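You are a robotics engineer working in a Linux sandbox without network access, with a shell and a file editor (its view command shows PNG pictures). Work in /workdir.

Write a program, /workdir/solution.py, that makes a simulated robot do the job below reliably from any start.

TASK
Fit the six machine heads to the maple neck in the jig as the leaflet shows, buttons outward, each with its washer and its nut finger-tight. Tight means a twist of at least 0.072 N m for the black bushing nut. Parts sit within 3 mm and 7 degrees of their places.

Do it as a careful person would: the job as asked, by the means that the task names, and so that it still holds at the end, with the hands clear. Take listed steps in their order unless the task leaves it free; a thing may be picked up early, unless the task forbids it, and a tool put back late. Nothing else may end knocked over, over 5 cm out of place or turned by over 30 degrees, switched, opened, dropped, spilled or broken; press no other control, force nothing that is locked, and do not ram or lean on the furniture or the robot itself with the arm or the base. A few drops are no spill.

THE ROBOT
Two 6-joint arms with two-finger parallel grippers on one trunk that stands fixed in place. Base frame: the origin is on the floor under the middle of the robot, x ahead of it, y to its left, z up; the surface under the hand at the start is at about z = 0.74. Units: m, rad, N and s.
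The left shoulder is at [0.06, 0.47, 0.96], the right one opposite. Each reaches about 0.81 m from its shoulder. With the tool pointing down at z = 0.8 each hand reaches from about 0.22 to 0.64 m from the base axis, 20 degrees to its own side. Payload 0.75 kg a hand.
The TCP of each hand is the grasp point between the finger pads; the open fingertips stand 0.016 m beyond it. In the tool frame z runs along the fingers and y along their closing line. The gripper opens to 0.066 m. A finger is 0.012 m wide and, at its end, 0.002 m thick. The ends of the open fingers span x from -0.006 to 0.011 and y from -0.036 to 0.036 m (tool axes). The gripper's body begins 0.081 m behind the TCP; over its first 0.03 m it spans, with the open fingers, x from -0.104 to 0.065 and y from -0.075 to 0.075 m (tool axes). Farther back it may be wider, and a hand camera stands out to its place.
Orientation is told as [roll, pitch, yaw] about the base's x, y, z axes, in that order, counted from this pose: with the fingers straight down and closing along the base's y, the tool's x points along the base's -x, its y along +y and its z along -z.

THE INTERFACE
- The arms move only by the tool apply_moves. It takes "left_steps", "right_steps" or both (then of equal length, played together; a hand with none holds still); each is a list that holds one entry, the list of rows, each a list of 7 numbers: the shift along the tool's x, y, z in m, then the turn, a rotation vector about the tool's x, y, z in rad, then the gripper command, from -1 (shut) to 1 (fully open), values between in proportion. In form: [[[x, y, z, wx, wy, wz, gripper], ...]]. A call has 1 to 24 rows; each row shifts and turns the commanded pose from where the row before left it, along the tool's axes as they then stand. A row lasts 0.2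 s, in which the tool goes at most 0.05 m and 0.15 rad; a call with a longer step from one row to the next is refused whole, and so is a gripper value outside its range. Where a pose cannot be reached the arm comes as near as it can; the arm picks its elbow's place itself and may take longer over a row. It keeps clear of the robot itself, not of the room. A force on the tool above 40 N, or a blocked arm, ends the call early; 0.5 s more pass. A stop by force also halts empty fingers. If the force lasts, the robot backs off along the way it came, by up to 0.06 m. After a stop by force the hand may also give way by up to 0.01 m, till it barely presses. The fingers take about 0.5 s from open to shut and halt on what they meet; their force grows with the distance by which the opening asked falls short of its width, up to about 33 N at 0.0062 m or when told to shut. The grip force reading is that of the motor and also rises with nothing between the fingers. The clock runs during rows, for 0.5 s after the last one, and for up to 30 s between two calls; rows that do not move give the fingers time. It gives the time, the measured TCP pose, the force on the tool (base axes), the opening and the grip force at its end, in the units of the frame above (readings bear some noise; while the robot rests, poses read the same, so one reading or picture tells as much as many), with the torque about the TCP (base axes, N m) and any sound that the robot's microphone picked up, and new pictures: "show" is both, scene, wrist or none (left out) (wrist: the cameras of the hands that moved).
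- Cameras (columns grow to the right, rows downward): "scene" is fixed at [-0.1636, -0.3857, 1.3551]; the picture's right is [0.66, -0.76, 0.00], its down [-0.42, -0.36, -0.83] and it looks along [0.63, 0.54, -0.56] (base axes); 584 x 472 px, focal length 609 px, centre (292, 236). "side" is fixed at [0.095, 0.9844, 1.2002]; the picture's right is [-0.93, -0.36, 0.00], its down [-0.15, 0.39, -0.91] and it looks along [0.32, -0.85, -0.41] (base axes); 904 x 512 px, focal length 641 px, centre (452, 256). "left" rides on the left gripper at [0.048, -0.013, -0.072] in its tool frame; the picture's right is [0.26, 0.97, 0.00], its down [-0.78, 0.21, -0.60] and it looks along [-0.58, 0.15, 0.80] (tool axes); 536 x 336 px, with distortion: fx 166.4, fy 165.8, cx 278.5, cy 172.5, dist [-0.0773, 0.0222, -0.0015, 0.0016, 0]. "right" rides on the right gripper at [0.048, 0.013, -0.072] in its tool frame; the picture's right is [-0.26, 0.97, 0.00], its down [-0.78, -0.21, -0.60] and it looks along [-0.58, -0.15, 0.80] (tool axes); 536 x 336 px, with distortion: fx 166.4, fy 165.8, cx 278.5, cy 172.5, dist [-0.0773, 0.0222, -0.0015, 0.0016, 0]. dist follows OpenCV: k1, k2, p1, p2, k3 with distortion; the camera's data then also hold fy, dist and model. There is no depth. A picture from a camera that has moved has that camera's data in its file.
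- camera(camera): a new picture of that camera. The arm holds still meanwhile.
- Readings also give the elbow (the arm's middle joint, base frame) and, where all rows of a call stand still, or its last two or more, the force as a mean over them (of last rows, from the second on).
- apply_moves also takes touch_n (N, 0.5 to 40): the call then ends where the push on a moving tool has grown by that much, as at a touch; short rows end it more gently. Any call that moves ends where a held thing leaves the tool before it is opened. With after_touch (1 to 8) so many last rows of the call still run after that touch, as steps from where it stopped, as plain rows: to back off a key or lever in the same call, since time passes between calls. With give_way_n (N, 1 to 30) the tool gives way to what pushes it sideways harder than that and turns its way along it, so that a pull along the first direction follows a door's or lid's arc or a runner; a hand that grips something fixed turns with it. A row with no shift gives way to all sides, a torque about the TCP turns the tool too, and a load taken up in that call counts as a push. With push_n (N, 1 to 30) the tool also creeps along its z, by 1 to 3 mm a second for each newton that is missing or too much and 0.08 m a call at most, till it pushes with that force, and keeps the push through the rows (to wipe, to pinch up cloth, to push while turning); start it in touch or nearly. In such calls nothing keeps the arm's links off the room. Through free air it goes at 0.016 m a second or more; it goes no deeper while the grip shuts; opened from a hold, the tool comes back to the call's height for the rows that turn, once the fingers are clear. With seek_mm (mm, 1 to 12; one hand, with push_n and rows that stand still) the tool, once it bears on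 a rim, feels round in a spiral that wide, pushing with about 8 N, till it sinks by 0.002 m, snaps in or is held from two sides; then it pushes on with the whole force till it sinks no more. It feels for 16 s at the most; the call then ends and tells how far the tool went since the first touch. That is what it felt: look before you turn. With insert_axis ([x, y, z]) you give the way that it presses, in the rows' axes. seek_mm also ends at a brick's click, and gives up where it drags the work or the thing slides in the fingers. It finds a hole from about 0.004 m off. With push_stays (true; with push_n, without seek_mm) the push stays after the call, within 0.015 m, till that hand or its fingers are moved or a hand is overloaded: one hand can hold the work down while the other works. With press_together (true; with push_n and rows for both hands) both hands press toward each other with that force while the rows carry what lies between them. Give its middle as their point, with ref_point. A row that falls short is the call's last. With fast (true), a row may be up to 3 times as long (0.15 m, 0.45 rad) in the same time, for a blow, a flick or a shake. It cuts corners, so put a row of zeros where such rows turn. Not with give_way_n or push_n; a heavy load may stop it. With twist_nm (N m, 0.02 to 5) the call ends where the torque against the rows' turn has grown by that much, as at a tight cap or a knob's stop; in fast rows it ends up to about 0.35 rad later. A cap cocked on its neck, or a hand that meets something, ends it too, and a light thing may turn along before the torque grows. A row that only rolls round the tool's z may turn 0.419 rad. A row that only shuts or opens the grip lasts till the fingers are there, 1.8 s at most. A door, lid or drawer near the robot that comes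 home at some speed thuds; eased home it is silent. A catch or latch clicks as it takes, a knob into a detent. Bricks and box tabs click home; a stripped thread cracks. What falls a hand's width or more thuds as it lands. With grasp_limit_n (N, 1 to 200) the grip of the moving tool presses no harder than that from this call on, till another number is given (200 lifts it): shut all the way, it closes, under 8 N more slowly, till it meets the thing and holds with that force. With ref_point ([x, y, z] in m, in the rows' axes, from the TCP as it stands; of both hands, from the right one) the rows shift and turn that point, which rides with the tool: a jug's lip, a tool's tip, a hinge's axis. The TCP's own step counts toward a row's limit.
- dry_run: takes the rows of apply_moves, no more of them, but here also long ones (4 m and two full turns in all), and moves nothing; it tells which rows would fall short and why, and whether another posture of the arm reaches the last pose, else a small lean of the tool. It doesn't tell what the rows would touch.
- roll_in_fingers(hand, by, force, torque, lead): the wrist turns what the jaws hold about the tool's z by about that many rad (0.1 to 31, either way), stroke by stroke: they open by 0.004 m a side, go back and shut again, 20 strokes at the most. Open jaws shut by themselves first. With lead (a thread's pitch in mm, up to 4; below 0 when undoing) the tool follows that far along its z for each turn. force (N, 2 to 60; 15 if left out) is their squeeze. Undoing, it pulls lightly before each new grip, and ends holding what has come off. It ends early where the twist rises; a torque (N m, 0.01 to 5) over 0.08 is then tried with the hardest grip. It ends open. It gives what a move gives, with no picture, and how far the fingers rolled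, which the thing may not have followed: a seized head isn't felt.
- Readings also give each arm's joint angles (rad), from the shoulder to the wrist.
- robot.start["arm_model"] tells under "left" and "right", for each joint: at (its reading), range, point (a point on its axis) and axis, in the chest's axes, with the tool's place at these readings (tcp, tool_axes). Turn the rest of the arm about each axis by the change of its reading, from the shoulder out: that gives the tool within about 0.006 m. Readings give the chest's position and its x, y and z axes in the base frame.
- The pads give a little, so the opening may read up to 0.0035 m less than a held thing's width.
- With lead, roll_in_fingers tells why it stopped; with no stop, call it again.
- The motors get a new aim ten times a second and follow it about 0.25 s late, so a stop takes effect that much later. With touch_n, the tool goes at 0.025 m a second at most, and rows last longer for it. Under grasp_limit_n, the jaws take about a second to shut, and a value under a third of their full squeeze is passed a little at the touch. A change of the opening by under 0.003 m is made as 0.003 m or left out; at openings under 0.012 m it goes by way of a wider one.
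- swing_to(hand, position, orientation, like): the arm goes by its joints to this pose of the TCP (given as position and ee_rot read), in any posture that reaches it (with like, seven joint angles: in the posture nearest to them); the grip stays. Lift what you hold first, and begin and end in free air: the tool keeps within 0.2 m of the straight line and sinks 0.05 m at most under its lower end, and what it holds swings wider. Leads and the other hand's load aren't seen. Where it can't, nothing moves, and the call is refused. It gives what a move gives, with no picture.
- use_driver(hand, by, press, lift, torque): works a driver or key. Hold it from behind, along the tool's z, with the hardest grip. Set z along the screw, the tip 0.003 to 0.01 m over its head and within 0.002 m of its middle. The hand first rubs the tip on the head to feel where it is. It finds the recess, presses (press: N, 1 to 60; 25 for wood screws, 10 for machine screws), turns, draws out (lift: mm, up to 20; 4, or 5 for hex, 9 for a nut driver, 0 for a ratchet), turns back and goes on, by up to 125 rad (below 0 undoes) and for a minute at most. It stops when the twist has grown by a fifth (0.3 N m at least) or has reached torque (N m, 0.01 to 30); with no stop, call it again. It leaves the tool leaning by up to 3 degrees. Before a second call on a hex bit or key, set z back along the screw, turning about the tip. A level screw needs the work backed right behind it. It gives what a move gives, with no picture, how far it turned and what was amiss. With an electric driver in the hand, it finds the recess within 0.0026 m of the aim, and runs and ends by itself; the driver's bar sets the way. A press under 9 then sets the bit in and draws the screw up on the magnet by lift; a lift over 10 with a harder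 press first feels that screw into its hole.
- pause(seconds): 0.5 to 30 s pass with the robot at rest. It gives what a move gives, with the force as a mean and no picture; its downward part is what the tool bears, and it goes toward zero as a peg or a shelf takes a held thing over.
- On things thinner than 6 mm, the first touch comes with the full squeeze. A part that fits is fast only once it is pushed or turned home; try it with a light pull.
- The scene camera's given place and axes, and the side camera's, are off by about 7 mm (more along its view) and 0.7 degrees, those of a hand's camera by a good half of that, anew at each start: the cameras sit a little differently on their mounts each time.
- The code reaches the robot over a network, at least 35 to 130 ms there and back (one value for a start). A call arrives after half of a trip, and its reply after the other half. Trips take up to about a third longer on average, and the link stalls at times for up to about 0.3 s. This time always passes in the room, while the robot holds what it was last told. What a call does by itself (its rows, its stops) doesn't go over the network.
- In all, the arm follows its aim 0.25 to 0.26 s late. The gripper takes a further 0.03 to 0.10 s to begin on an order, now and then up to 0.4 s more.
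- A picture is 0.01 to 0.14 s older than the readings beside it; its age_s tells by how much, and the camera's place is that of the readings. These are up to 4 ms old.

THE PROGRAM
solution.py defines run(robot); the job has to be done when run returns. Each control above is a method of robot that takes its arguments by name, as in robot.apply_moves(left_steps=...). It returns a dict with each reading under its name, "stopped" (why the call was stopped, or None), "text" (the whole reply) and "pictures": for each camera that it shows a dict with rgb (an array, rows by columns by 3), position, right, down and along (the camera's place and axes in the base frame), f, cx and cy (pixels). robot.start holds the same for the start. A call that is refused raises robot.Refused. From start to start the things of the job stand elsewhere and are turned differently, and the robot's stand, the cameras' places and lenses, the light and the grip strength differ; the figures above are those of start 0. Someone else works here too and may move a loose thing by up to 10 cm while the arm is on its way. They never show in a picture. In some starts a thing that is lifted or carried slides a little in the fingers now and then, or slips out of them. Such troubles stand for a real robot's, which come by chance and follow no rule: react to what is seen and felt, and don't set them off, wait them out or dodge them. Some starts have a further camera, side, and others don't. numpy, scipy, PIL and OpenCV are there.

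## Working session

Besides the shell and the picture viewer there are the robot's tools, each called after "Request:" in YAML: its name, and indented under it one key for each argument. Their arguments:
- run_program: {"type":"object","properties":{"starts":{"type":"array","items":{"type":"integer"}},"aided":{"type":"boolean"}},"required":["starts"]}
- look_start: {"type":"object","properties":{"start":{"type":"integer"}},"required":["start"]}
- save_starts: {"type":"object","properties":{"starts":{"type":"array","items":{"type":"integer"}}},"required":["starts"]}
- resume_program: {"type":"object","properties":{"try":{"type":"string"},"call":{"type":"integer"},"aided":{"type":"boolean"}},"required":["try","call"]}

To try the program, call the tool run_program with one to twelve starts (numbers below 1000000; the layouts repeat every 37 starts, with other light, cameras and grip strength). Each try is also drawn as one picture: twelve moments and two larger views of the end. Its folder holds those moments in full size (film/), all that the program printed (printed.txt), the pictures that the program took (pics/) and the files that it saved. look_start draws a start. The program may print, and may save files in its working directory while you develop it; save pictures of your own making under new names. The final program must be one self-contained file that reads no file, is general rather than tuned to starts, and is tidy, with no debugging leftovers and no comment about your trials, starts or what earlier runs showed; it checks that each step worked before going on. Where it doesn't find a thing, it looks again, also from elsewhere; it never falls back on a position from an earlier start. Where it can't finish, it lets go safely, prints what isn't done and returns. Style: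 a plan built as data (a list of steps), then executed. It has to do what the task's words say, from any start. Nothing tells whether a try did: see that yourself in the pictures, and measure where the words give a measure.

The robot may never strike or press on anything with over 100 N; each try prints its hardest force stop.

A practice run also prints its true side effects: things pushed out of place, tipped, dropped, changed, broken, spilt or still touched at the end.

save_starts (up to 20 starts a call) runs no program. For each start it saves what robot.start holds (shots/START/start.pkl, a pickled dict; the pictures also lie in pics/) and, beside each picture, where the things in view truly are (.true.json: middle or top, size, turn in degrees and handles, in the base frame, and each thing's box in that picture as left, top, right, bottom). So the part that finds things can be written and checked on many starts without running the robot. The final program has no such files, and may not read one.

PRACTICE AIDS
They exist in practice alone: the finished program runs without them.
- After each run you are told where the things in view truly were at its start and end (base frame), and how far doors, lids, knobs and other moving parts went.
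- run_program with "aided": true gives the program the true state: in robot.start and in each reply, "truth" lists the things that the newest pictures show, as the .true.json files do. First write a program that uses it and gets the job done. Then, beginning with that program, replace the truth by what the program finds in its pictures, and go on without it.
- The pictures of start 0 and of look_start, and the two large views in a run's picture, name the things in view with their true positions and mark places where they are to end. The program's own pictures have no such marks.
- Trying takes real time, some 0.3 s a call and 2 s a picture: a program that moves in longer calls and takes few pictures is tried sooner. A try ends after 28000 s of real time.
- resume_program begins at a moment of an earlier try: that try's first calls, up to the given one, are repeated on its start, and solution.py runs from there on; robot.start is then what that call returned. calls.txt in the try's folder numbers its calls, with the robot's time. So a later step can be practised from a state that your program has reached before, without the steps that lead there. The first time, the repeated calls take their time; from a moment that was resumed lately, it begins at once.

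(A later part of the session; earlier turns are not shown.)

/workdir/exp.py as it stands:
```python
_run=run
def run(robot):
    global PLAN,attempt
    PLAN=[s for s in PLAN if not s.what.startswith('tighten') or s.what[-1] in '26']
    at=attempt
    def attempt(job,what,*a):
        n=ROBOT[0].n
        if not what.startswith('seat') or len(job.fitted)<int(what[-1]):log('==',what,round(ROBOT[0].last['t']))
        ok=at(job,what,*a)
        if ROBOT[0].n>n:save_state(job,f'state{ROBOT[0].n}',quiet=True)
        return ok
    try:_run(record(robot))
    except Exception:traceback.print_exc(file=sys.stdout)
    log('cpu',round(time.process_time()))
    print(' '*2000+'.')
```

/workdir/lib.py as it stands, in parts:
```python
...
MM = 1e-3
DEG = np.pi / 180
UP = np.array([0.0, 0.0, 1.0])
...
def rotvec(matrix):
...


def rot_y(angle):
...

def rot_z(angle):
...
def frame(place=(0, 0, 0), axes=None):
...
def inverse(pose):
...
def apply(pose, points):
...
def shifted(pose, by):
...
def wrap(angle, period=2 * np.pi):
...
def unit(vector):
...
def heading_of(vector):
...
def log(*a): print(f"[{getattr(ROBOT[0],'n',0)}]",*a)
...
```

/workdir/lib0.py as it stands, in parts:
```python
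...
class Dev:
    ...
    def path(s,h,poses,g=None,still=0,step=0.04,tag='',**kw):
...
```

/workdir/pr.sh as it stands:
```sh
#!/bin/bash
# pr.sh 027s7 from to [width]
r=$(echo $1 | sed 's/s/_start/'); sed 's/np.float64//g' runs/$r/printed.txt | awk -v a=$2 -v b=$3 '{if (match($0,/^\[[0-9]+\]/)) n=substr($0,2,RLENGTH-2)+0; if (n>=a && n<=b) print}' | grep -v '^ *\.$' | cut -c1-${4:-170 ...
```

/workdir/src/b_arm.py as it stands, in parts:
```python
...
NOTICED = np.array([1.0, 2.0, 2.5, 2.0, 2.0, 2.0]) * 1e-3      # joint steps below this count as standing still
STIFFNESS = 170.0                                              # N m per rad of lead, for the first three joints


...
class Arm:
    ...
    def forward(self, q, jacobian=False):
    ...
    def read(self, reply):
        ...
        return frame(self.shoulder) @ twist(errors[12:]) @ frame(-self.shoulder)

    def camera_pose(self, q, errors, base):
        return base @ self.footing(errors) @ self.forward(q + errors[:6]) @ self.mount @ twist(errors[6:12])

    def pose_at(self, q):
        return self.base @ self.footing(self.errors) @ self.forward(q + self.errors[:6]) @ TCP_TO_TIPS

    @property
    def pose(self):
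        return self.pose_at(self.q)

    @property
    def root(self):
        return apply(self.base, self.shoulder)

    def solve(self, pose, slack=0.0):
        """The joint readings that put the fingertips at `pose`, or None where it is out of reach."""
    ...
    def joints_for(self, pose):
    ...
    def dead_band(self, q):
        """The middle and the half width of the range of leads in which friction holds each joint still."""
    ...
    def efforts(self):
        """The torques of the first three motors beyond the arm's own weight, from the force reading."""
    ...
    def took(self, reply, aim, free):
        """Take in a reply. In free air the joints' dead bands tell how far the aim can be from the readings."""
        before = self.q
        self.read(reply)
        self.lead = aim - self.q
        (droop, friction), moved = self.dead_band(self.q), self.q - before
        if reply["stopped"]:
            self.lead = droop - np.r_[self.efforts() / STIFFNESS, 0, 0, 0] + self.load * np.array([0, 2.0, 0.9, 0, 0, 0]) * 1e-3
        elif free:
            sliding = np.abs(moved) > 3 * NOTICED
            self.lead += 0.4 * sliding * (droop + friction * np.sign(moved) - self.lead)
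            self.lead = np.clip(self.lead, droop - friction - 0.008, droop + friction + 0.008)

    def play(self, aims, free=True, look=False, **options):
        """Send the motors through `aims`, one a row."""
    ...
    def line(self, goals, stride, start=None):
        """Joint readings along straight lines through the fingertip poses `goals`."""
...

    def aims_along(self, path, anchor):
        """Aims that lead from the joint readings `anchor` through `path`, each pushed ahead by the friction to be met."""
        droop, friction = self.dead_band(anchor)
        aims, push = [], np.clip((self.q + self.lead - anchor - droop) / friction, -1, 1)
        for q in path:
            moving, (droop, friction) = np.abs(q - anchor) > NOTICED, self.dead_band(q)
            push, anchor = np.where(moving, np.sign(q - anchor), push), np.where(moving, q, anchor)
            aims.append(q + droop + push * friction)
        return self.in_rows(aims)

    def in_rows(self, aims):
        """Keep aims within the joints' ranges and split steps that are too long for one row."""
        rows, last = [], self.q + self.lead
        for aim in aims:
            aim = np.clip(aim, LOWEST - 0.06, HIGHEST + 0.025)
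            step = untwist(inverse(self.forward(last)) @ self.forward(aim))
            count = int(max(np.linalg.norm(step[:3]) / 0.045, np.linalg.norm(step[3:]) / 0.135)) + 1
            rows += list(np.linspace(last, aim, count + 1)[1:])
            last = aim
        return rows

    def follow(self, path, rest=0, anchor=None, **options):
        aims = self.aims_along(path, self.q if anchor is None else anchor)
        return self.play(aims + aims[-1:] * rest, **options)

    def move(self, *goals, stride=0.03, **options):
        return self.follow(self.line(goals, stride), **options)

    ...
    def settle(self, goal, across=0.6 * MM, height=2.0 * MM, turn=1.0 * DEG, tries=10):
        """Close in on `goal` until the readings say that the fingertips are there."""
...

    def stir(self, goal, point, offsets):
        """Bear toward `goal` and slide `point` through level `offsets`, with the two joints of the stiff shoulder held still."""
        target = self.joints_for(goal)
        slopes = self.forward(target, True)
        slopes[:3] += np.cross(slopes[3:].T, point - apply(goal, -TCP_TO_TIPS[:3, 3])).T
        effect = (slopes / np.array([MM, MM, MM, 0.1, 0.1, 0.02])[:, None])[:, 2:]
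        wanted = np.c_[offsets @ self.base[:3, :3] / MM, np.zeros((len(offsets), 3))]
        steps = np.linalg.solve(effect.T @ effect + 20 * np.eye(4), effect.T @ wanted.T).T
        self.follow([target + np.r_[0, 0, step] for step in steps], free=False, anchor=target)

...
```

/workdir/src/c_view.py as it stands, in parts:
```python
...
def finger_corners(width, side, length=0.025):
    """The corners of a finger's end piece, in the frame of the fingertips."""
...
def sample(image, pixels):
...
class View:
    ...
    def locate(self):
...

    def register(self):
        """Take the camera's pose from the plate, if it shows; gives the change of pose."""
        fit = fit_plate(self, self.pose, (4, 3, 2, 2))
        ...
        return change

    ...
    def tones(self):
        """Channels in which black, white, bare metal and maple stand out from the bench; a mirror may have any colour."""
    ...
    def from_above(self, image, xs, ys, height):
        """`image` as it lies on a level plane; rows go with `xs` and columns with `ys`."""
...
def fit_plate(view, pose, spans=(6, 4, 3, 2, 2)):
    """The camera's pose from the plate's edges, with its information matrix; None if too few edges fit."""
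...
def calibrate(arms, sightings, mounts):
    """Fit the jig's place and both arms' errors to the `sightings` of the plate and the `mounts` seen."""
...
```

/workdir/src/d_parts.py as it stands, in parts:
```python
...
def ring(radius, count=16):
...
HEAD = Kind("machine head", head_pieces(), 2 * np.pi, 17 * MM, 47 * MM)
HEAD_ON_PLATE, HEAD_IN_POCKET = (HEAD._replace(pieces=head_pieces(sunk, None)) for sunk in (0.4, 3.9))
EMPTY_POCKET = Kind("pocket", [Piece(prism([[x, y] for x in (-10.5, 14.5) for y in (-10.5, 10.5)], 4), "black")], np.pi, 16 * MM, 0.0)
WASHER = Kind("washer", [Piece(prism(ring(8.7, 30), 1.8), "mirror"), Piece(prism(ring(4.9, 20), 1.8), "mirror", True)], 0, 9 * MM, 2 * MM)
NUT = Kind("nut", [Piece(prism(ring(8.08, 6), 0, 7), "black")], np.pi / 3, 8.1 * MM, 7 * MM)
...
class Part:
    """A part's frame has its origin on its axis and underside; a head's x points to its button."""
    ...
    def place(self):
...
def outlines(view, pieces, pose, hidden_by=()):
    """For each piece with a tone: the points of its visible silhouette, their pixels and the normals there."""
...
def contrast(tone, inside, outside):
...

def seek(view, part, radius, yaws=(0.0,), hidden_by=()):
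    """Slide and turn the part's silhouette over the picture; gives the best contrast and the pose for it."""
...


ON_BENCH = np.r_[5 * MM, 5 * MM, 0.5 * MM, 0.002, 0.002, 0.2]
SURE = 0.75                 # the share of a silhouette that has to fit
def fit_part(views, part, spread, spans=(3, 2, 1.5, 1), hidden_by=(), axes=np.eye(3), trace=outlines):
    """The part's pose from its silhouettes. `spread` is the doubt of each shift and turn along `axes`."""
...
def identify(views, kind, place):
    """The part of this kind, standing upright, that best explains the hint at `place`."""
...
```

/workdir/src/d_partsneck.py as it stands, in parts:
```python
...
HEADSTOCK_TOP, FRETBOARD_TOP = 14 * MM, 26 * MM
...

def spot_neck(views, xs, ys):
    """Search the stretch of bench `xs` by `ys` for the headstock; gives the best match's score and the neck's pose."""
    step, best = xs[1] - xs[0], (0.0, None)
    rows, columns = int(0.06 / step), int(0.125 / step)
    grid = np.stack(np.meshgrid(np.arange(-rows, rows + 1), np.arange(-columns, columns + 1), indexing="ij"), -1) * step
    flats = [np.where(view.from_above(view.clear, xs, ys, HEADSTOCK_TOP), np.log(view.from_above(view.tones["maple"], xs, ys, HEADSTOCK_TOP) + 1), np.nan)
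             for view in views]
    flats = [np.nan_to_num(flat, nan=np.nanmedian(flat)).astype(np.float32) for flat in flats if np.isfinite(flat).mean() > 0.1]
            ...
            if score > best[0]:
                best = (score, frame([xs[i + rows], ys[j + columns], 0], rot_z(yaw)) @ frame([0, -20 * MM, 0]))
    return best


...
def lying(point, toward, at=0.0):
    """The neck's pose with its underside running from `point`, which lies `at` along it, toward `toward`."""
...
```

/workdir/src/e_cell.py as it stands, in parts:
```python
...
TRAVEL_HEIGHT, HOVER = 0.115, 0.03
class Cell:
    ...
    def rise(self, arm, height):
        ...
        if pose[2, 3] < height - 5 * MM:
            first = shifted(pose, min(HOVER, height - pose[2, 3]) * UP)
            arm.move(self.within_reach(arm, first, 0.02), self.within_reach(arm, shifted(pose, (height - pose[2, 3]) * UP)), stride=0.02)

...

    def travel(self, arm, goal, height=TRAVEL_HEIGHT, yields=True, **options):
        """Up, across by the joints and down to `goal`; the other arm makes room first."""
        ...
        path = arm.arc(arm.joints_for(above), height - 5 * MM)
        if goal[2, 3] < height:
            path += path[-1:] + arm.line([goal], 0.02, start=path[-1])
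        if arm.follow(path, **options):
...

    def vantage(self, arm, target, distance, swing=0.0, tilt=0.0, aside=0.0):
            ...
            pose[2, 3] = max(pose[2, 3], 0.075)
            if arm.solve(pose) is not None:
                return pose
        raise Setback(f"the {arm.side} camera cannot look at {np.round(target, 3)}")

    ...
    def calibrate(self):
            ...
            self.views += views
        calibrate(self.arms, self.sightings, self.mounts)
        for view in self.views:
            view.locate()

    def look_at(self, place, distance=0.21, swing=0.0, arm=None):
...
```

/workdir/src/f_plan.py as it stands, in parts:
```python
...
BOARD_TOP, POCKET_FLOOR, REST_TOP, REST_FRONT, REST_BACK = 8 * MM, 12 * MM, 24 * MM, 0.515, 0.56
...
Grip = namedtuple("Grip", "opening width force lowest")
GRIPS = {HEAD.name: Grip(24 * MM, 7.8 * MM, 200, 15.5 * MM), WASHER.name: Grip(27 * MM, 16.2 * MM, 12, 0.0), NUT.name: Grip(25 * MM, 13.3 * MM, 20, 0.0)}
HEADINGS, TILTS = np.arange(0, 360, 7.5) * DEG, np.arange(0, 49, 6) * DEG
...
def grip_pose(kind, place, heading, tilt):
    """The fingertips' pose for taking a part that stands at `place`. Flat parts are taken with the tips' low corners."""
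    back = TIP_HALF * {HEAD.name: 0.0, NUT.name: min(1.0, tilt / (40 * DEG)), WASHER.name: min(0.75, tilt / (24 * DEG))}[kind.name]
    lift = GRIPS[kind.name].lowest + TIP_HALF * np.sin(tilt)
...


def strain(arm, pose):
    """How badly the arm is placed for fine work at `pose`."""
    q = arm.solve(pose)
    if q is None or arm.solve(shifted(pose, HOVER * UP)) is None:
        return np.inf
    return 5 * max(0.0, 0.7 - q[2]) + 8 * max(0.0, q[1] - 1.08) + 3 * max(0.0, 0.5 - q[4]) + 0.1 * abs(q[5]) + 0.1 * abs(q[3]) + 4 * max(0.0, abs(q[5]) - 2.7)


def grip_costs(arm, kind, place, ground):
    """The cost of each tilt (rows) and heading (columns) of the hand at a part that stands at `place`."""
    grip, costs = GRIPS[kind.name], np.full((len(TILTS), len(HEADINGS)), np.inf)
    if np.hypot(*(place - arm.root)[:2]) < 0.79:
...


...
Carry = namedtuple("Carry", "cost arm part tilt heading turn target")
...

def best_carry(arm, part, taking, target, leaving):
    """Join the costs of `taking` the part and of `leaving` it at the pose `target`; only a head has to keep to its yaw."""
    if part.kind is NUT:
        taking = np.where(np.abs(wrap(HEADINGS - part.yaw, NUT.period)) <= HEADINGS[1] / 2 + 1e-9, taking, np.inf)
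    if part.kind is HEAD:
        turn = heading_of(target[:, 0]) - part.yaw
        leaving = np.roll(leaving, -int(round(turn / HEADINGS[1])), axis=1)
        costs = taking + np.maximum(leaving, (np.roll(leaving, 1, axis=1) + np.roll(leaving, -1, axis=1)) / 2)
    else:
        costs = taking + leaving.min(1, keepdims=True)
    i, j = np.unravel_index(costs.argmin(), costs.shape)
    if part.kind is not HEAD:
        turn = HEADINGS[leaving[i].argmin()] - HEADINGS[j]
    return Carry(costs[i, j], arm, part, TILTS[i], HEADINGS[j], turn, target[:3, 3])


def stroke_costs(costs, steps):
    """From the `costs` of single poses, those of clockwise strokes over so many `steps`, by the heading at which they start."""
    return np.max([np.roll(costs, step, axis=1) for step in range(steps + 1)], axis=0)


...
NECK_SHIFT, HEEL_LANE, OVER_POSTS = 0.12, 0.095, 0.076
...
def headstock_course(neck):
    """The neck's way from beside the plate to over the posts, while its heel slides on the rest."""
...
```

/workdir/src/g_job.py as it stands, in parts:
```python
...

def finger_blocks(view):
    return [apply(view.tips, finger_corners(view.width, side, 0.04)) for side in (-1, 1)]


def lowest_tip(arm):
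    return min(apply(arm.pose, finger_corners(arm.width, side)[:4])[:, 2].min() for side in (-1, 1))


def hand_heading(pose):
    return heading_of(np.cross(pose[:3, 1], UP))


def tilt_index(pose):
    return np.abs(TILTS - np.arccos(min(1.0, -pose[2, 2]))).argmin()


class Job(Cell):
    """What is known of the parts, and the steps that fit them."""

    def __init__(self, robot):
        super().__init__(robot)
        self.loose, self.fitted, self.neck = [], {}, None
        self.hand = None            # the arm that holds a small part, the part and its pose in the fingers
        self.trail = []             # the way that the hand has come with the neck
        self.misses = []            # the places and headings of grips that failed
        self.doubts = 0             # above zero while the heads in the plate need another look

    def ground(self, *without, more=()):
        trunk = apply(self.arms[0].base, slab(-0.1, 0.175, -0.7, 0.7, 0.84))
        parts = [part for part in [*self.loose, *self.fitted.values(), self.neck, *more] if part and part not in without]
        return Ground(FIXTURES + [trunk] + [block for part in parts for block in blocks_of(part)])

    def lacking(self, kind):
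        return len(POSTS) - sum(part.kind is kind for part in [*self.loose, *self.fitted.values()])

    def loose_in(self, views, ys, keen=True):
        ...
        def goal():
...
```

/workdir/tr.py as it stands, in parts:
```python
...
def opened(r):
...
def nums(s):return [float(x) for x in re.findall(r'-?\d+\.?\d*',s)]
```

View /workdir/v/a.png

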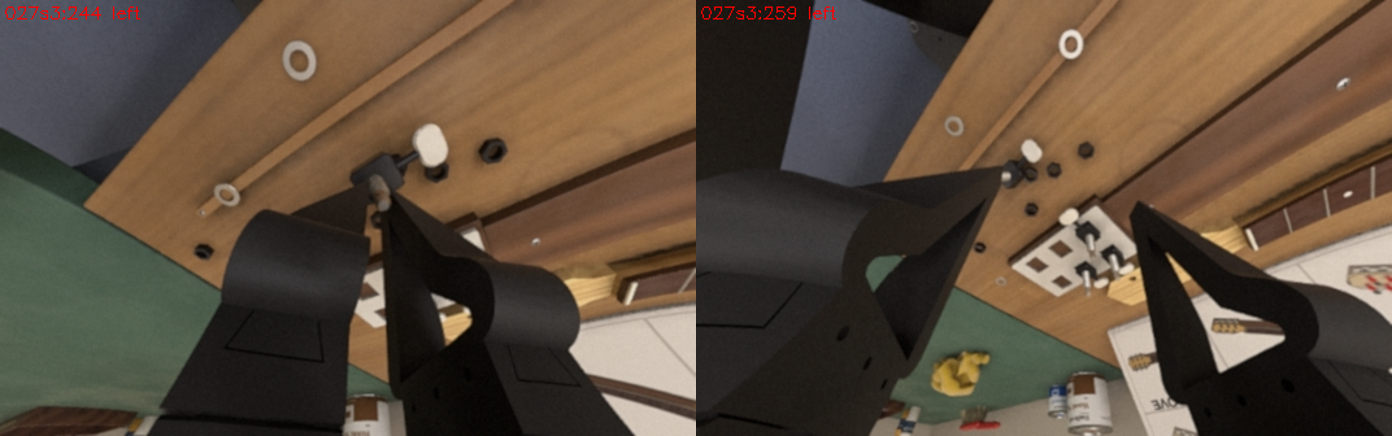

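```bash
cd /workdir; n=$(grep "== lower the neck" runs/027_start23/printed.txt | head -1 | sed 's/\[\([0-9]*\)\].*/\1/'); ./pr.sh 027s23 $n $((n+62)) 140 | grep -v "shows" | head -48; for s in 3 4 7 11 12 17 20 22 25 27 31; do echo -n "$s: "; grep -c shake runs/027_start$s/printed.txt; grep "aligned" runs/027_start$s/printed.txt | cut -c1-120; done
```

```text
[332] neck 0.74 [97.1, 122.3, 3.8, 47.6, 10.2, 233.8] 1.0
[332] == lower the neck over the posts 879
[332] hold 0.57 0.17 30 3
[333] hover [0.3, 1.7, 1.2, -0.7, 0.4, -2.5] 0.92
[337] gripped 43.5 [0.1, 1.5, -3.0]
[340]   carried [0.8, -0.6, -1.3] [-0.8, -1.1, 1.1] [0.5 4.8 0.4] 20 43.5 None
[341]   carried [-0.2, 2.0, -4.9] [9.8, 1.8, -0.6] [-0.9  5.4  0.4] 20 43.2 None
[342]   carried [-0.3, 1.0, -1.6] [5.4, -2.9, -6.4] [-0.1  5.4  0.4] 17 43.2 None
[343]   seen [-2.1, 123.6, 73.6, -110.1, 7.3, 3.6] expected [-0.6, -1.3, 0.1] 0.96 ([-6.2, 363.8, 60.5], -90.0, 7)
[344]   carried [-1.6, 2.0, -2.0] [2.9, 1.8, 3.0] [-0.1  0.5  2. ] 16 43.2 None
[345]   seen [-0.5, 1.3, 72.4, -81.7, 4.4, 5.5] expected [0.5, -0.7, -1.2] 0.95 ([-6.4, 242.8, 66.5], -90.0, 5)
[346]   carried [1.6, 0.5, 0.6] [0.7, 1.2, 3.3] [ 0.1 -0.4  1.2] 13 43.2 None
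[351]   seen [0.2, 0.5, 67.7, -73.2, -0.4, 5.3] expected [-0.3, 0.2, -0.6] 0.94 ([-5.4, 241.8, 63.5], -90.0, 4)
[352]   carried [0.2, 0.3, 0.2] [1.2, 0.5, -0.2] [0.1 0.2 1.7] 14 43.2 None
[353]   seen [-1.3, 0.7, 62.0, -64.0, 5.2, 2.2] expected [-1.4, 0.4, -4.0] 0.91 ([-6.4, 241.8, 60.5], -90.0, 4)
[354]   carried [-0.4, 0.9, -3.8] [7.9, 5.7, -1.1] [0.3 6.1 2.4] 12 43.2 None
[359]   seen [3.6, -1.0, 70.6, -78.2, -8.4, 9.6] expected [2.1, -0.0, 1.8] 0.94 ([-3.4, 239.8, 65.5], -90.0, 5)
[360]   carried [0.6, -1.6, 0.7] [-1.9, -2.6, 0.5] [0.3 0.1 2. ] 17 43.2 None
[361]   seen [0.3, -1.6, 55.3, -51.3, -2.1, 2.6] expected [-0.4, 0.0, -1.7] 0.88 ([-4.4, 239.8, 56.5], -90.0, 3)
[362]   carried [0.2, -0.8, -0.2] [0.4, -3.0, -0.3] [0.2 0.3 1.2] 10 43.2 None
[363]   seen [0.7, -0.7, 48.8, -40.6, -4.9, 1.6] expected [0.5, 0.0, -1.0] 0.79 ([-4.4, 240.8, 52.5], -90.0, 2)
[364]   carried [2.1, -1.5, 5.5] [-7.6, -7.3, 2.5] [-0.3 -1.7  0.9] 16 43.2 None
[365]   seen [1.9, -1.8, 45.5, -37.3, -69.9, 5.4] expected [-0.6, -0.3, -1.3] 0.78 ([-3.4, 239.8, 51.5], -90.0, 2)
[365]   shake 0.04
[367]   seen [-0.2, -1.3, 33.9, -17.6, -51.0, -5.6] expected [0.1, 0.2, -1.2] 0.84 ([-2.4, 239.7, 45.5], -90.0, 3)
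[368]   carried [2.8, -3.3, 9.1] [-13.6, -18.4, -1.2] [-0.  -2.9 -0.1] 19 43.2 None
[369]   seen [3.1, -4.0, 41.3, -20.3, -49.9, -3.9] expected [0.4, -0.6, -0.1] 0.78 ([1.6, 237.7, 50.5], -90.0, 5)
[369]   shake 0.03
[371]   seen [0.3, -0.6, 25.2, -1.3, -50.2, -15.6] expected [1.4, 1.1, -2.5] 0.88 ([1.6, 240.7, 41.5], -91.0, 5)
lower the neck over the posts: the left hand does not reach [0.  0.2 0. ]
[371] == recover 940
3: 0
4: 0
[338] aligned? [0.4, -0.3, 24.1, -0.6, 6.9, 5.9] [-1.0, 239.7, 23.9] 1.0 ([2.7, 246.9, 38.7], -90.0, 0)
7: 0
11: 0
[320] aligned? [1.0, 0.6, 24.3, -2.5, -5.9, 3.1] [0.3, 240.6, 23.7] 0.98 ([2.4, 246.9, 37.0], -90.0, 0)
12: 0
[460] aligned? [0.9, -0.3, 24.8, -2.9, 8.9, 1.8] [0.5, 239.7, 24.1] 1.0 ([0.2, 245.3, 37.5], -90.0, 0)
17: 0
[326] aligned? [0.0, -0.8, 24.4, -3.2, 3.0, -0.8] [0.2, 239.2, 23.6] 0.95 ([-0.7, 242.1, 38.1], -90.0, 0)
20: 0
[294] aligned? [1.2, -0.5, 24.2, -2.1, -3.4, -3.2] [2.0, 239.5, 23.7] 0.98 ([1.0, 242.2, 37.4], -90.0, 0)
[308] aligned? [1.2, -0.5, 24.0, -2.2, -3.5, -0.6] [1.3, 239.5, 23.5] 0.96 ([0.0, 242.2, 37.4], -90.0, 0)
22: 0
[336] aligned? [-0.4, 0.7, 26.5, -7.6, -3.1, -4.4] [0.7, 240.7, 24.7] 0.75 ([6.9, 241.3, 40.3], -90.0, 0)
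25: 0
[355] aligned? [1.2, 0.3, 24.5, -5.3, -3.6, 5.7] [-0.2, 240.3, 23.2] 0.99 ([2.6, 237.0, 36.8], -90.0, 0)
27: 0
[313] aligned? [1.1, -1.1, 24.5, -3.2, -6.0, 3.3] [0.3, 238.9, 23.8] 0.99 ([-0.5, 244.9, 38.3], -90.0, 0)
31: 0
[354] aligned? [-0.6, 1.5, 24.9, -7.2, -15.6, 10.5] [-3.1, 241.4, 23.2] 0.72 ([-13.0, 251.1, 39.3], -90.0, 0)
[372] aligned? [-0.5, 1.1, 25.2, -8.7, -11.6, -1.0] [-0.3, 241.1, 23.1] 0.65 ([-10.0, 251.1, 39.3], -90.0, 0)
```

```bash
cd /workdir; cat t52.py; echo ------; cat fake.py; echo -----; ls v/*.pkl; cat t48.py | head -40
```

```text
import t48
from t48 import *
CAL=pickle.load(open('v/recal.pkl','rb'));S0=pickle.load(open('shots/0/start.pkl','rb'))
def view(d,key,which):
    st=dict(S0,arm_model=CAL[d['s']][2]);st['chest position']=CAL[d['s']][3];a=Arm(FakeRobot(st),d[key]['side']);a.errors,a.base=CAL[d['s']][which][a.side]
    v=load_view(d[key]);v.arm=a;v.locate();return v
def slide(h,W,P,H,xs):
    return np.array([np.mean([np.mean(np.tanh(contrast(tone,*(sample(h.tones[tone],px+w*nm) for w in(-.8,.8)))/.07)) for tone,_,px,nm in outlines(h,W.pieces,shifted(P,H[:,0]*x),finger_blocks(h))]) for x in xs])
for which,z in((0,1.8),(1,1.8),(1,1.6)):
    W=WASHER._replace(pieces=[Piece(prism(ring(8.7,30),z),'mirror'),Piece(prism(ring(4.9,20),z),'mirror',True)])
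    A,B=[],[]
    for d in D:
        if 'hand' not in d or d['t'][2]>3:continue
        v=view(d,'near',which);t=d['t'][0];p=frame([t[0],t[1],0.008*(t[2]>.005)])
        f=fit_part([v],Part(W,p),np.r_[3*MM,3*MM,1e-6,.002,.002,.01],(2,1.5,1),hidden_by=finger_blocks(v))
        held=inverse(v.tips)@f.pose;held[1,3]=0
        h=view(d,'hand',which);H=rot_z(hand_heading(h.tips));tru_=apply(d['hand']['tips'],d['tin']);P=h.tips@held;key=(d['near']['side'],np.arccos(-v.tips[2,2])/DEG)
        xs=np.arange(-3.5,3.6,.25)*MM;sc=slide(h,W,P,H,xs);Q=shifted(P,H[:,0]*xs[sc.argmax()])
        g=fit_part([h],Part(W,Q),np.r_[1.*MM,.3*MM,.1*MM,.02,.05,.01],(1.5,1),axes=H,hidden_by=finger_blocks(h))
        A.append((*key,rot_z(hand_heading(v.tips)).T@(p[:3,3]-f.place)));B.append((*key,H.T@(tru_-g.place),d['s']))
    print(which,z);report(' bench',A);report(' in hand',B)
    print(' '.join(f"{b[3]}{b[0][0]}:{b[2][0]*1e3:.1f}" for b in B if b[1]>14))
------
"""control-flow smoke test with an ideal robot and ideal perception"""
import lib
from lib import *
from scipy.spatial.transform import Rotation
S=pickle.load(open('shots/0/start.pkl','rb'))
class Fake:
    class Refused(Exception):pass
    def __init__(s):
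        s.start=S;s.arms={k:Arm(FakeRobot(S),k) for k in('left','right')};s.cmd={k:a.forward(a.q+a.lead) for k,a in s.arms.items()};s.last=dict(S);s.t=0;s.n=0;s.pics=0;s.want=.013
    def apply_moves(s,show=None,grasp_limit_n=None,**kw):
        r=dict(s.last);r['stopped']=None;r['pictures']={};s.n+=1
        for k,a in s.arms.items():
            rows=kw.get(k+'_steps')
            if rows:
                assert 1<=len(rows[0])<=24;before=s.cmd[k][2,3]
                for row in rows[0]:
                    assert np.linalg.norm(row[:3])<=.05 and np.linalg.norm(row[3:6])<=.15 and -1<=row[6]<=1,row
                    s.cmd[k]=s.cmd[k]@twist(np.array(row[:6]))
                f=sys._getframe(4)
                if f.f_code.co_name=='start_nut' and 'low' in f.f_locals: s.cmd[k]=shifted(s.cmd[k],[0,0,min(0,before-s.cmd[k][2,3])])
                s.t+=.2*len(rows[0])+.6
                aim=a.backward(s.cmd[k]);aim=a.q+wrap(aim-a.q);J=s.job.arms[k=='right'];d,f=J.dead_band(a.q);q=np.clip(a.q,aim-d-f,aim-d+f)
                g=sys._getframe()
                while g:
                    if g.f_code.co_name=='touch_down':
                        p=J.pose_at(q);z=g.f_locals['goal'][2,3]
                        if p[2,3]<z:q=J.joints_for(shifted(p,(z-p[2,3])*UP))
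                    g=g.f_back
                a.q=q;T=a.forward(a.q)
                r[k+'_position']=T[:3,3].tolist();r[k+'_ee_rot']=Rotation.from_matrix(T[:3,:3]@FINGERS_DOWN).as_euler('xyz').tolist()
                q=np.zeros(7);q[JOINTS]=a.q;r[k+'_joint angles']=q.tolist();w=(row[6]+1)/2*.066
                r[k+'_gripper_width']=w if w>0 else s.width()
                if show:r['pictures'][k]=S['pictures'][k];s.pics+=1
        s.last=r;return r
    def width(s):
        f=sys._getframe()
        while f:
            n=f.f_code.co_name
            if n=='pick_up':s.want=f.f_locals['grip'].width
            if n=='grasp_neck':s.want=.045
            if n=='tighten_nut':
                L=f.f_locals;return .0132+.001*(L['nut'].place[2]<.0403 and 'end' in L and L['here']>L['start'])
            f=f.f_back
        return s.want
def fake_job(jig,neck,parts):
    R=Fake();lib.ROBOT[0]=R;j=R.job=Job(R)
    for a in j.arms:a.base=frame([-jig[0],-jig[1],-.74])
    lib.fit_part=lambda views,part,*a,**k:Part(part.kind,part.pose,1.0,part.floor)
    lib.seek=lambda view,part,*a,**k:(1.,part.pose)
    lib.fit_plate=lambda *a,**k:None
    lib.fit_neck=lambda v,pose,s:Part(NECK,pose,1.)
    lib.spot_neck=lambda *a:(1.,neck if j.neck is None else frame(j.neck.place*[1,1,0],rot_z(j.neck.yaw)))
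    lib.find_parts=lambda *a:list(j.loose or parts)
    return R,j
def drive(R,j,plan,extra=None):
    at=lib.attempt
    def attempt(job,what,*a):
        print('==',what,R.n,round(R.t),R.pics,round(time.process_time()))
        if extra:extra(what)
        return at(job,what,*a)
    lib.attempt=attempt
    try:print('UNDONE',[s.what for s in carry_out(j,plan)])
    finally:lib.attempt=at
    j.stand_clear();print('== end',R.n,round(R.t),R.pics)
if __name__=='__main__':
    d=pickle.load(open('runs/010_start0/surveyed.pkl','rb'));K={k.name:k for k in(HEAD,WASHER,NUT)}
    parts=[Part(K[k],p) for k,p in d['loose']]
    W=[p for p in parts if p.kind is WASHER];W[0].pose=frame([-.165,-.05,.008]);W[0].floor=.008;W[1].pose=frame([-.156,.05,.005],rot_y(.6))
    R,j=fake_job((.463,-.045),frame([.128,-.014,0]),parts)
    def extra(what):
        if what=='fit washer 6':
            j.fetch(NUT,frame(POSTS[0]+NUT_SEAT*UP),j.post_costs(NUT,0,NUT_SEAT));j.recover()
    drive(R,j,PLAN[2:],extra)
-----
v/F.pkl
v/F2.pkl
v/G.pkl
v/allp.pkl
v/bias.pkl
v/cal0.pkl
v/d_026s1.pkl
v/d_026s10.pkl
v/d_026s12.pkl
v/d_026s17.pkl
v/d_026s2.pkl
v/d_026s20.pkl
v/d_026s25.pkl
v/d_026s32.pkl
v/d_026s36.pkl
v/d_026s6.pkl
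v/d_026s7.pkl
v/d_026s9.pkl
v/headviews.pkl
v/recal.pkl
v/seatviews.pkl
v/sight.pkl
v/sv_026s1.pkl
v/sv_026s10.pkl
v/sv_026s12.pkl
v/sv_026s17.pkl
v/sv_026s2.pkl
v/sv_026s20.pkl
v/sv_026s25.pkl
v/sv_026s32.pkl
v/sv_026s36.pkl
v/sv_026s6.pkl
v/sv_026s7.pkl
v/sv_026s9.pkl
v/wv.pkl
from tr import *
def top_edges(view, pieces, pose, hidden_by=()):
    for tone, points, pixels, normals in outlines(view, pieces, pose, hidden_by):
        outward = unit(points * [1, 1, 0]) * np.where(np.hypot(*points[:, :2].T) > 7 * MM, 1, -1)[:, None]
        sharp = outward @ pose[:3, :3].T @ unit(view.pose[:3, 3] - pose[:3, 3]) < LIM
        if sharp.any():
            yield tone, points[sharp], pixels[sharp], normals[sharp]
if not os.path.exists('v/wv.pkl'):
  D=[]
  for s in (4,11,12,17,20,22,25,27,31):
    L,job,lines,arm,true=opened(f'027s{s}')
    for i,(n,l) in enumerate(lines):
        if l.startswith('carry'):kind=l.split()[1]
        if l.startswith('  gripped') and kind=='washer':
            v=arm(n-1).seen();c=apply(v.tips,[TIP_HALF,0,0]);t=true(n-1,kind,c)
            m=[m for m,x in lines[:i] if x.startswith('  hover')][-1];vh=arm(m).seen();th=true(m,kind,c)
            row=dict(s=s,n=n,near=dump_view(v),t=t,hover=dump_view(vh),th=th,grip=arm(n).pose,w=nums(l)[0],held=np.array(nums(l)[1:4])*MM)
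            nxt=[(m,x) for m,x in lines[i+1:i+8] if x.startswith('  in hand') or x.startswith('carry')]
            if nxt and nxt[0][1].startswith('  in'):
                m=nxt[0][0];v=arm(m).seen();row['hand']=dump_view(v)
                T=[]
                for k in range(m,m+2):
                    P=arm(k).pose;T.append(apply(inverse(P),true(k,kind,P[:3,3])[0]))
                row['tin']=np.mean(T,0)
            D.append(row)
  pickle.dump(D,open('v/wv.pkl','wb'))
D=pickle.load(open('v/wv.pkl','rb'))
def report(name,rows):
    print(name,end=': ')
    for side in('right','left'):
        for lo,hi in((0,14),(14,50)):
            E=np.array([r[2] for r in rows if r[0]==side and lo<=r[1]<hi]);print(side[0],lo,len(E),mm(E.mean(0)[:2]),'±',mm(E.std(0)[0]),end=' | ')
    print()
if __name__=='__main__':
  for LIM,R,r,z in((9,8.7,4.9,1.8),(.15,8.7,4.9,1.8),(.15,9,5.15,1.8),(.15,9,5.15,2.0),(.15,9,5.15,1.5)):
    W=WASHER._replace(pieces=[Piece(prism(ring(R,30),z),'mirror'),Piece(prism(ring(r,20),z),'mirror',True)])
    for key,tk in(('near','t'),('hover','th')):
        rows=[]
        for d in D:
            v=load_view(d[key]);t,_,tl=d[tk]
```

```bash
cd /workdir; cat > ed.py <<'EOF'
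def sub(f,a,b,n=1):
    p='/workdir/src/'+f;s=open(p).read()
    assert s.count(a)>=1,(f,a[:70])
    assert n!=1 or s.count(a)==1,('many',f,a[:70])
    open(p,'w').write(s.replace(a,b))
def between(f,start,end,new):
    """replace from `start` up to (not including) `end`; end None = end of file"""
    p='/workdir/src/'+f;s=open(p).read()
    assert s.count(start)==1,(f,start,s.count(start));i=s.index(start);j=len(s) if end is None else s.index(end,i+1)
    open(p,'w').write(s[:i]+new+s[j:])
EOF
cat > e1.py <<'EOF'
from ed import *
f='b_arm.py'
sub(f,'''STIFFNESS = 170.0                                              # N m per rad of lead, for the first three joints
''','''STIFFNESS = np.array([165.0, 165.0, 165.0, 40.0, 40.0, 40.0])  # N m per rad of lead
SHOULDER = np.arange(6) == 1
BENT = 0.62                                                    # with a straighter elbow, readings may be millimetres off
''')
sub(f,'self.efforts() / STIFFNESS, 0','self.efforts() / STIFFNESS[:3], 0')
between(f,'    def aims_along(','    def in_rows(','''    def aims_along(self, path, anchor, force=0.0):
        """Aims that lead from the joint readings `anchor` through `path`, each pushed ahead by the friction to be met.

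        With a `force`, the shoulder bears down with it while the other joints are braced to stay on the path.
        """
        droop, friction = self.dead_band(anchor)
        aims, push = [], 1.0 * SHOULDER if force else np.clip((self.q + self.lead - anchor - droop) / friction, -1, 1)
        for q in path:
            moving, (droop, friction) = np.abs(q - anchor) > NOTICED, self.dead_band(q)
            push, anchor = np.where(moving, np.sign(q - anchor), push), np.where(moving, q, anchor)
            aims.append(q + droop + push * friction + self.bracing(q, force))
        return aims

    def bracing(self, q, force):
        return -force * self.forward(q, True)[2] / STIFFNESS if force else 0.0

''')
between(f,'    def follow(','    def move(','''    def follow(self, path, rest=0, anchor=None, force=0.0, **options):
        """Go through the joint readings `path`; a downward `force` lasts up to its end."""
        aims = self.aims_along(path, self.q if anchor is None else anchor, force)
        return self.play(self.in_rows(aims + [aims[-1] - self.bracing(path[-1], force)] * max(rest, force > 0)), **options)

    def press(self, force, toward=None, **options):
        """Bear down with `force`, and keep it up; in free air the hand sinks by some millimetres."""
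        aims = self.aims_along([self.q] if toward is None else self.line([toward], 0.002), self.q, force)
        return self.play(self.in_rows(aims + aims[-1:]), free=False, **options)

''')
sub(f,'''    def stir(self, goal, point, offsets):''','''    def swoop(self, goal, above, below):
        """From `above` the pose `goal` to `below` it by the shoulder alone, the other joints being lined up first."""
        target = self.joints_for(goal)
        lever = SHOULDER / self.forward(target, True)[2, 1]
        self.move(self.pose_at(target + above * lever), stride=0.004)
        for _ in range(6):
            if self.settle(self.pose_at(np.where(SHOULDER, self.q, target)), 0.5 * MM, 1.2 * MM, 1.5 * DEG, tries=1):
                break
        droop, friction = self.dead_band(self.q)
        still = self.q + np.clip(self.lead, droop - 0.3 * friction, droop + 0.3 * friction)
        self.play([np.where(SHOULDER, q + droop + friction, still) for q in np.linspace(self.q, target - below * lever, 5)[1:]], free=False)

    def stir(self, goal, point, offsets, force=0.0):''')
sub(f,'for step in steps], free=False, anchor=target)','for step in steps], free=False, anchor=target, force=force)')

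f='e_cell.py'
between(f,'            first = shifted(pose, min(HOVER','    def travel(','''            first = self.within_reach(arm, shifted(pose, min(HOVER, height - pose[2, 3]) * UP), min(arm.q[2], 0.4), 0.02)
            arm.move(first, self.within_reach(arm, shifted(pose, (height - pose[2, 3]) * UP)), stride=0.02)

    @staticmethod
    def within_reach(arm, pose, elbow=0.52, slack=-0.02):
        inward = unit((arm.root - pose[:3, 3]) * [1, 1, 0])
        for way in np.arange(0, 0.1, MM):
            q = arm.solve(shifted(pose, way * inward), slack)
            if q is not None and q[2] >= elbow:
                return shifted(pose, way * inward)
        return pose

''')
sub(f,'''        if goal[2, 3] < height:
            path +=''','''        if not np.allclose(above, goal):
            path +=''')
sub(f,'''            if arm.solve(pose) is not None:
                return pose
''','''            q = arm.solve(pose)
            if q is not None and q[2] > BENT + 0.03:
                return pose
''')
sub(f,'''        calibrate(self.arms, self.sightings, self.mounts)
        for view in self.views:
            view.locate()
''','''        self.recalibrate()

    def recalibrate(self):
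        calibrate(self.arms, self.sightings, self.mounts)
        for view in self.views:
            view.locate()

    def register(self, view):
        """Take the view's pose from the plate, if it shows, and keep the sighting; gives the change of pose."""
        fit = fit_plate(view, view.pose, (4, 3, 2, 2))
        change = fit[0] @ inverse(view.pose) if fit else np.eye(4)
        view.pose, view.tips = change @ view.pose, change @ view.tips
        if fit and view.q[2] > BENT - 0.02:
            self.sightings.append((view, *fit))
        return change
''')
between('c_view.py','    def register(self):','    @property\n    @functools.lru_cache','')

f='f_plan.py'
between(f,'    q = arm.solve(pose)\n    if q is None or arm.solve(shifted(pose, HOVER','def grip_costs(','''    q = arm.solve(pose)
    above = None if q is None else arm.solve(shifted(pose, HOVER * UP))
    if above is None:
        return np.inf
    elbow = 4 * max(0.0, 0.72 - q[2]) + 25 * max(0.0, BENT - q[2]) + 10 * max(0.0, BENT - above[2])
    return elbow + 8 * max(0.0, q[1] - 1.08) + 3 * max(0.0, 0.5 - q[4]) + 0.1 * abs(q[5]) + 0.1 * abs(q[3]) + 4 * max(0.0, abs(q[5]) - 2.7)


''')
sub(f,'200, 15.5 * MM)','200, 17 * MM)')
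sub(f,'WASHER.name: min(0.75, tilt / (24 * DEG))','WASHER.name: min(1.0, tilt / (15 * DEG))')
between(f,'def best_carry(','def stroke_costs(','''def best_carry(arm, part, taking, target, leaving):
    """Join the costs of `taking` the part and of `leaving` it at the pose `target`; only a head has to keep to its yaw."""
    def turned(costs, angle):
        return np.maximum(*(np.roll(costs, -int(rounded_off(angle / HEADINGS[1])), axis=1) for rounded_off in (np.floor, np.ceil)))

    if part.kind is NUT:
        taking = np.where(np.abs(wrap(HEADINGS - part.yaw, NUT.period)) <= HEADINGS[1] / 2 + 1e-9, taking, np.inf)
    if part.kind is HEAD:
        turn = heading_of(target[:, 0]) - part.yaw
        costs, headings = np.hstack([taking + turned(leaving, turn), turned(taking, -turn) + leaving]), np.r_[HEADINGS, HEADINGS - turn]
    else:
        costs, headings = taking + leaving.min(1, keepdims=True), HEADINGS
    i, j = np.unravel_index(costs.argmin(), costs.shape)
    if part.kind is not HEAD:
        turn = HEADINGS[leaving[i].argmin()] - HEADINGS[j]
    return Carry(costs[i, j], arm, part, TILTS[i], headings[j], turn, target[:3, 3])


''')
open('/workdir/src/f_plan.py','a').write('''

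def aside_course(neck):
    """The way of a neck that lies on the posts, up and back to beside the plate."""
    prop = REST_BACK - neck[1, 3]
    lifted = lying(neck[:3, 3] * [1, 1, 0] + OVER_POSTS * UP, apply(neck, [0, prop, 0]))
    aside = lying([0.11, NECK_SHIFT, 4 * MM], [0, REST_BACK, REST_TOP])
    return [(neck, prop, False), (lifted, prop, True), *headstock_course(aside)[-2::-1]]
''')

f='d_parts.py'
sub(f,'ring(8.7, 30), 1.8)','ring(8.7, 30), 1.6)');sub(f,'ring(4.9, 20), 1.8)','ring(4.9, 20), 1.6)')
sub(f,'''def seek(view, part,''','''def likeness(view, part, hidden_by, reach):
    """How much the picture changes from `reach` pixels inside the part's silhouette to as far outside it."""
    changes = [contrast(tone, *(sample(view.tones[tone], pixels + way * normals) for way in (-reach, reach)))
               for tone, _, pixels, normals in outlines(view, part.kind.pieces, part.pose, hidden_by)]
    return np.mean([np.tanh(change / (0.09 * reach)).mean() for change in changes] or [0.0])


def seek(view, part,''')
open('/workdir/src/d_parts.py','a').write('''

def finger_blocks(view):
    return [apply(view.tips, finger_corners(view.width, side, 0.04)) for side in (-1, 1)]


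SLIPS = {HEAD.name: ((0, -3, 3), range(0, 30, 3), (0, -12, 12, -24, 24), (0, -7, 7)),
         WASHER.name: ((0, -2, 2, -4, 4), (0,), (-15, 15, -30, 30, -45, 45), (0,)),
         NUT.name: ((0, -2, 2, -4, 4, -6, 6), (0, 2, 4), (0, -15, 15, -30, 30), (0,))}


def in_fingers(view, kind, held):
    """The part as the view shows it between the fingertips: near the pose `held`, or else where it may have slid and swung to."""
    def fitted(pose, spread, spans):
        return fit_part([view], Part(kind, pose), spread, spans, fingers, axes)

    def likeliest(poses, reach, count):
        return sorted(poses, key=lambda pose: -likeness(view, Part(kind, pose), fingers, reach))[:count]

    fingers, axes, pose = finger_blocks(view), rot_z(heading_of(np.cross(view.tips[:3, 1], UP))), view.tips @ held
    near = likeliest([shifted(pose, x * MM * axes[:, 0]) for x in np.arange(-4, 4.1, 0.25)], 0.8, 1)[0]
    if kind is WASHER:
        best = fitted(near, np.r_[MM, 0.3 * MM, 0.1 * MM, 0.02, 0.05, 0.01], (1.5, 1))
    else:
        best = max((fitted(start, np.r_[1.5 * MM, 0.15 * MM, 0.3 * MM, 0.02, 0.03, 0.03], (3, 2, 1.5, 1)) for start in (pose, near)), key=lambda part: part.quality)
    if best.quality < SURE:
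        pivot = frame(view.tips[:3, 3] if kind is HEAD else pose[:3, 3], axes)
        slips = [pivot @ frame(axes=rot_y(pitch * DEG)) @ frame([x * MM, 0, 0]) @ inverse(pivot) @ pose @ frame(-z * MM * UP, rot_z(yaw * DEG))
                 for x, z, pitch, yaw in itertools.product(*SLIPS[kind.name])]
        for start in likeliest(slips, 2.0, 4):
            seen = fitted(start, np.r_[2 * MM, 0.3 * MM, (0.3 if kind is WASHER else 2) * MM, 0.04, 0.12, 0.08], (4, 3, 2, 1.5, 1))
            if seen.quality > max(0.7, best.quality + 0.15):
                best = seen
    return best
''')
between('g_job.py','def finger_blocks(view):','def hand_heading(','')

f='d_partsneck.py'
sub(f,'''def spot_neck(views, xs, ys):
    """Search the stretch of bench `xs` by `ys` for the headstock; gives the best match's score and the neck's pose."""
    step, best = xs[1] - xs[0], (0.0, None)
''','''def spot_neck(views, xs, ys, height):
    """Search for the headstock `height` over the stretch of bench `xs` by `ys`; gives the best match's score and the neck's pose."""
    step, best, top = xs[1] - xs[0], (0.0, np.eye(4)), height + HEADSTOCK_TOP
''')
sub(f,'''xs, ys, HEADSTOCK_TOP), np.log(view.from_above(view.tones["maple"], xs, ys, HEADSTOCK_TOP) + 1), np.nan)
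             for view in views]''','''xs, ys, top), np.log(view.from_above(view.tones["maple"], xs, ys, top) + 1), np.nan) for view in views]''')
sub(f,'frame([xs[i + rows], ys[j + columns], 0], rot_z(yaw)) @','frame([xs[i + rows], ys[j + columns], height], rot_z(yaw)) @')
EOF
python3 e1.py && ./build.sh exp.py && cat > t65.py <<'EOF'
# in_fingers on recorded in-hand pictures
from tr import *
from multiprocessing import Pool
def one(r):
    L,job,lines,arm,true=opened(r);out=[];held=None;K={'machine':HEAD,'washer':WASHER,'nut':NUT};seen=set()
    for i,(n,l) in enumerate(lines):
        if l.startswith('carry'):kind=K[l.split()[1]];place=np.array(nums(l)[4:7])*MM;held=None
        if l.startswith('  hover') and 'kind' in dir():hv=n
        if l.startswith('  gripped'):
            a=arm(n-1);v=arm(hv).seen();p=identify([v],kind,(place+np.array(nums([x for m,x in lines if m==hv and 'hover' in x][0])[:3])*MM)+(0 if kind is not HEAD else 0)) if kind is not HEAD else None
            if kind is HEAD:
                t=true(n-1,'head',place+[0,0,.02]);yaw=(t[1]+90)*DEG;pl=place+np.array(nums([x for m,x in lines if m==hv and 'hover' in x][0])[:3])*MM
                if t[2]>3:continue
                p=fit_part([v],Part(HEAD,frame(pl,rot_z(yaw))),ON_BENCH*[1,1,.2,1,1,1])
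            if p.quality<.5:continue
            a=arm(n-1);held=inverse(a.pose)@frame(p.place*[1,1,0]+place[2]*UP,rot_z(p.yaw));held[1,3]=0;a=arm(n)
            t=true(n,kind.name.split()[-1],a.pose[:3,3]);t0=(apply(inverse(a.pose),t[0]),t[1]-hand_heading(a.pose)/DEG)
        if (l.startswith('  in hand') or l.startswith('  at seat')) and held is not None and n not in seen:
            seen.add(n);a=arm(n);v=a.seen();c=time.process_time();k=HEAD_ON_PLATE if 'at seat' in l else kind
            f=in_fingers(v,k,held);d=inverse(v.tips@held)@f.pose;t=true(n,kind.name.split()[-1],apply(a.pose,t0[0]))
            H=rot_z(hand_heading(v.tips));dt=H.T@(t[0]-apply(a.pose,t0[0]))
            out.append((r,n,kind.name[-4:],l[2:9],round(f.quality,2),np.round(H.T@(f.place-(v.tips@held)[:3,3])*1e3,1),np.round(rotvec(d[:3,:3])/DEG),'true',np.round(dt*1e3),t[2],round(time.process_time()-c,1)))
    return out
if __name__=='__main__':
    with Pool(2) as P:O=sum(P.map(one,sys.argv[1:]),[])
    pickle.dump(O,open('v/inf.pkl','wb'))
    for k in('head','sher',' nut','nut'):
        for w in('in hand','at seat'):
            q=[o[4] for o in O if o[2]==k and o[3]==w]
            if q:print(k,w,len(q),np.percentile(q,[5,25,50,75]).round(2).tolist())
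    for o in O:
        if o[4]<.62 or abs(o[5][2])>1.5 or np.abs(o[6]).max()>4 or abs(o[8][2])>3 or o[9]>5:print(*o)
EOF
time python3 t65.py 027s3 027s23 027s12 027s17 027s4 027s22 027s20 027s25 2>&1 | tail -50
```

```text
head in hand 90 [0.75, 0.86, 0.93, 0.97]
head at seat 48 [0.58, 0.72, 0.82, 0.89]
sher in hand 36 [0.68, 0.78, 0.86, 0.89]
nut in hand 19 [0.81, 0.94, 1.0, 1.0]
027s3 99 head at seat 0.83 [ 2.6  0.2 -7.1] [-4. -0.  6.] true [-1.  1. -6.] 1 0.7
027s3 101 head in hand 0.83 [ 2.2  0.1 -6.6] [-4.  0.  6.] true [-2.  1. -7.] 1 0.8
027s3 132 head in hand 0.76 [ 4.4  0.6 -6.5] [ 2. -6.  2.] true [ 0. -0.  0.] 0 0.8
027s3 211 head at seat 0.61 [-0.5  0.  -0.1] [ 1. -0.  0.] true [ 2. -1.  0.] 1 0.7
027s3 244 head in hand 0.82 [ 5.2  0.3 -3.6] [-13.  16.  -1.] true [ -3.   3. -12.] 13 0.8
027s3 270 head in hand 0.81 [7.1 0.2 2.9] [ 12. -31.  -2.] true [-2. -1.  0.] 1 0.8
027s3 294 head in hand 0.72 [ 6.7  0.2 -0.2] [-27.  -9.  -7.] true [-4.  1. -2.] 1 0.8
027s23 151 head at seat 0.43 [ 0.9  0.  -0.2] [-0. -2.  1.] true [ 1. -1.  1.] 3 0.7
027s23 196 head in hand 0.91 [ 3.7 -0.  -6.3] [ 2. -3.  1.] true [-1. -1.  1.] 0 0.7
027s23 198 head at seat 0.82 [ 3.7 -0.  -6.3] [ 4. -5.  1.] true [0. 0. 1.] 0 0.6
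027s23 264 head in hand 0.98 [ 12.2   0.6 -20.5] [-4. 22. -2.] true [  3.   0. -28.] 26 0.9
027s12 109 head at seat 0.86 [ 4.   0.2 -7.7] [ 3. -3.  1.] true [ 1. -0.  0.] 1 0.6
027s12 139 head in hand 0.87 [ 2.6  0.1 -5.6] [ 3.  3. -1.] true [-0.  1. -5.] 7 0.8
027s12 142 head at seat 0.79 [ 2.6  0.1 -5.1] [ 7.  5. -1.] true [ 0.  0. -5.] 5 0.7
027s12 191 head at seat 0.89 [ 0.9  0.1 -2.3] [ 2. -1.  1.] true [ 1.  0. -1.] 1 0.6
027s12 315 head at seat 0.86 [ 3.1 -0.1 -4.9] [-3.  1. -6.] true [ 3.  2. -5.] 9 0.7
027s12 318 head in hand 0.99 [ 3.1 -0.2 -4.9] [-6.  4. -8.] true [ 2.  1. -4.] 9 0.9
027s12 569 sher in hand 0.77 [ 4.6 -0.  -2. ] [-31.  16.  -3.] true [0. 0. 0.] 0 0.1
027s12 693 nut in hand 1.0 [-2.1  0.  -0.1] [-0. -0.  0.] true [-44. 181. -73.] 0 0.0
027s12 860 nut in hand 1.0 [ 0.1 -0.   0. ] [-0. -0.  1.] true [-92.  98. -29.] 0 0.0
027s12 906 nut in hand 1.0 [0.1 0.  0. ] [-0.  0.  0.] true [-169.  -51.  -74.] 0 0.0
027s17 192 head at seat 0.44 [ 2.1  0.1 -0. ] [ 1. -1.  2.] true [ 1.  0. -1.] 2 0.7
027s4 160 head at seat 0.88 [ 1.  -0.4  1.1] [ 4. 26.  3.] true [ 1.  1. -1.] 2 0.6
027s4 527 nut in hand 0.94 [-0.7  0.  -0.1] [-0.  0.  0.] true [-53. 169. -74.] 0 0.0
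027s4 772 nut in hand 1.0 [-0.1  0.  -0.1] [-0.  0.  0.] true [ 46. -85. -36.] 0 0.0
027s4 808 nut in hand 0.95 [-0.8 -0.2 -1.1] [0. 7. 1.] true [ 1. -0. -0.] 0 0.1
027s4 837 nut in hand 1.0 [-0.3  0.   0. ] [-0. -0.  0.] true [163. 222. -20.] 0 0.0
027s4 856 nut in hand 1.0 [-1.4  0.  -0.1] [ 0.  0. -1.] true [ -1. 103. -78.] 0 0.0
027s20 152 head at seat 0.61 [ 1.5 -0.2 -0.1] [-0. -1. -2.] true [-0.  0. -1.] 2 0.6
027s20 634 nut in hand 1.0 [-0. -0. -0.] [-0.  0.  0.] true [ -7. -60. -74.] 0 0.0
027s20 859 nut in hand 1.0 [-0.7  0.  -0. ] [-0.  0. -0.] true [-74. -44. -70.] 0 0.0
027s20 905 nut in hand 0.87 [-0.8  0.2  1.2] [27. 19.  3.] true [-56. -29. -63.] 0 0.1
027s25 221 head at seat 0.56 [ 1.5  0.1 -0.2] [ 1. -0. -3.] true [ 1. -0. -1.] 1 0.7
real	0m21.768s
user	0m41.082s
sys	0m1.120s
```

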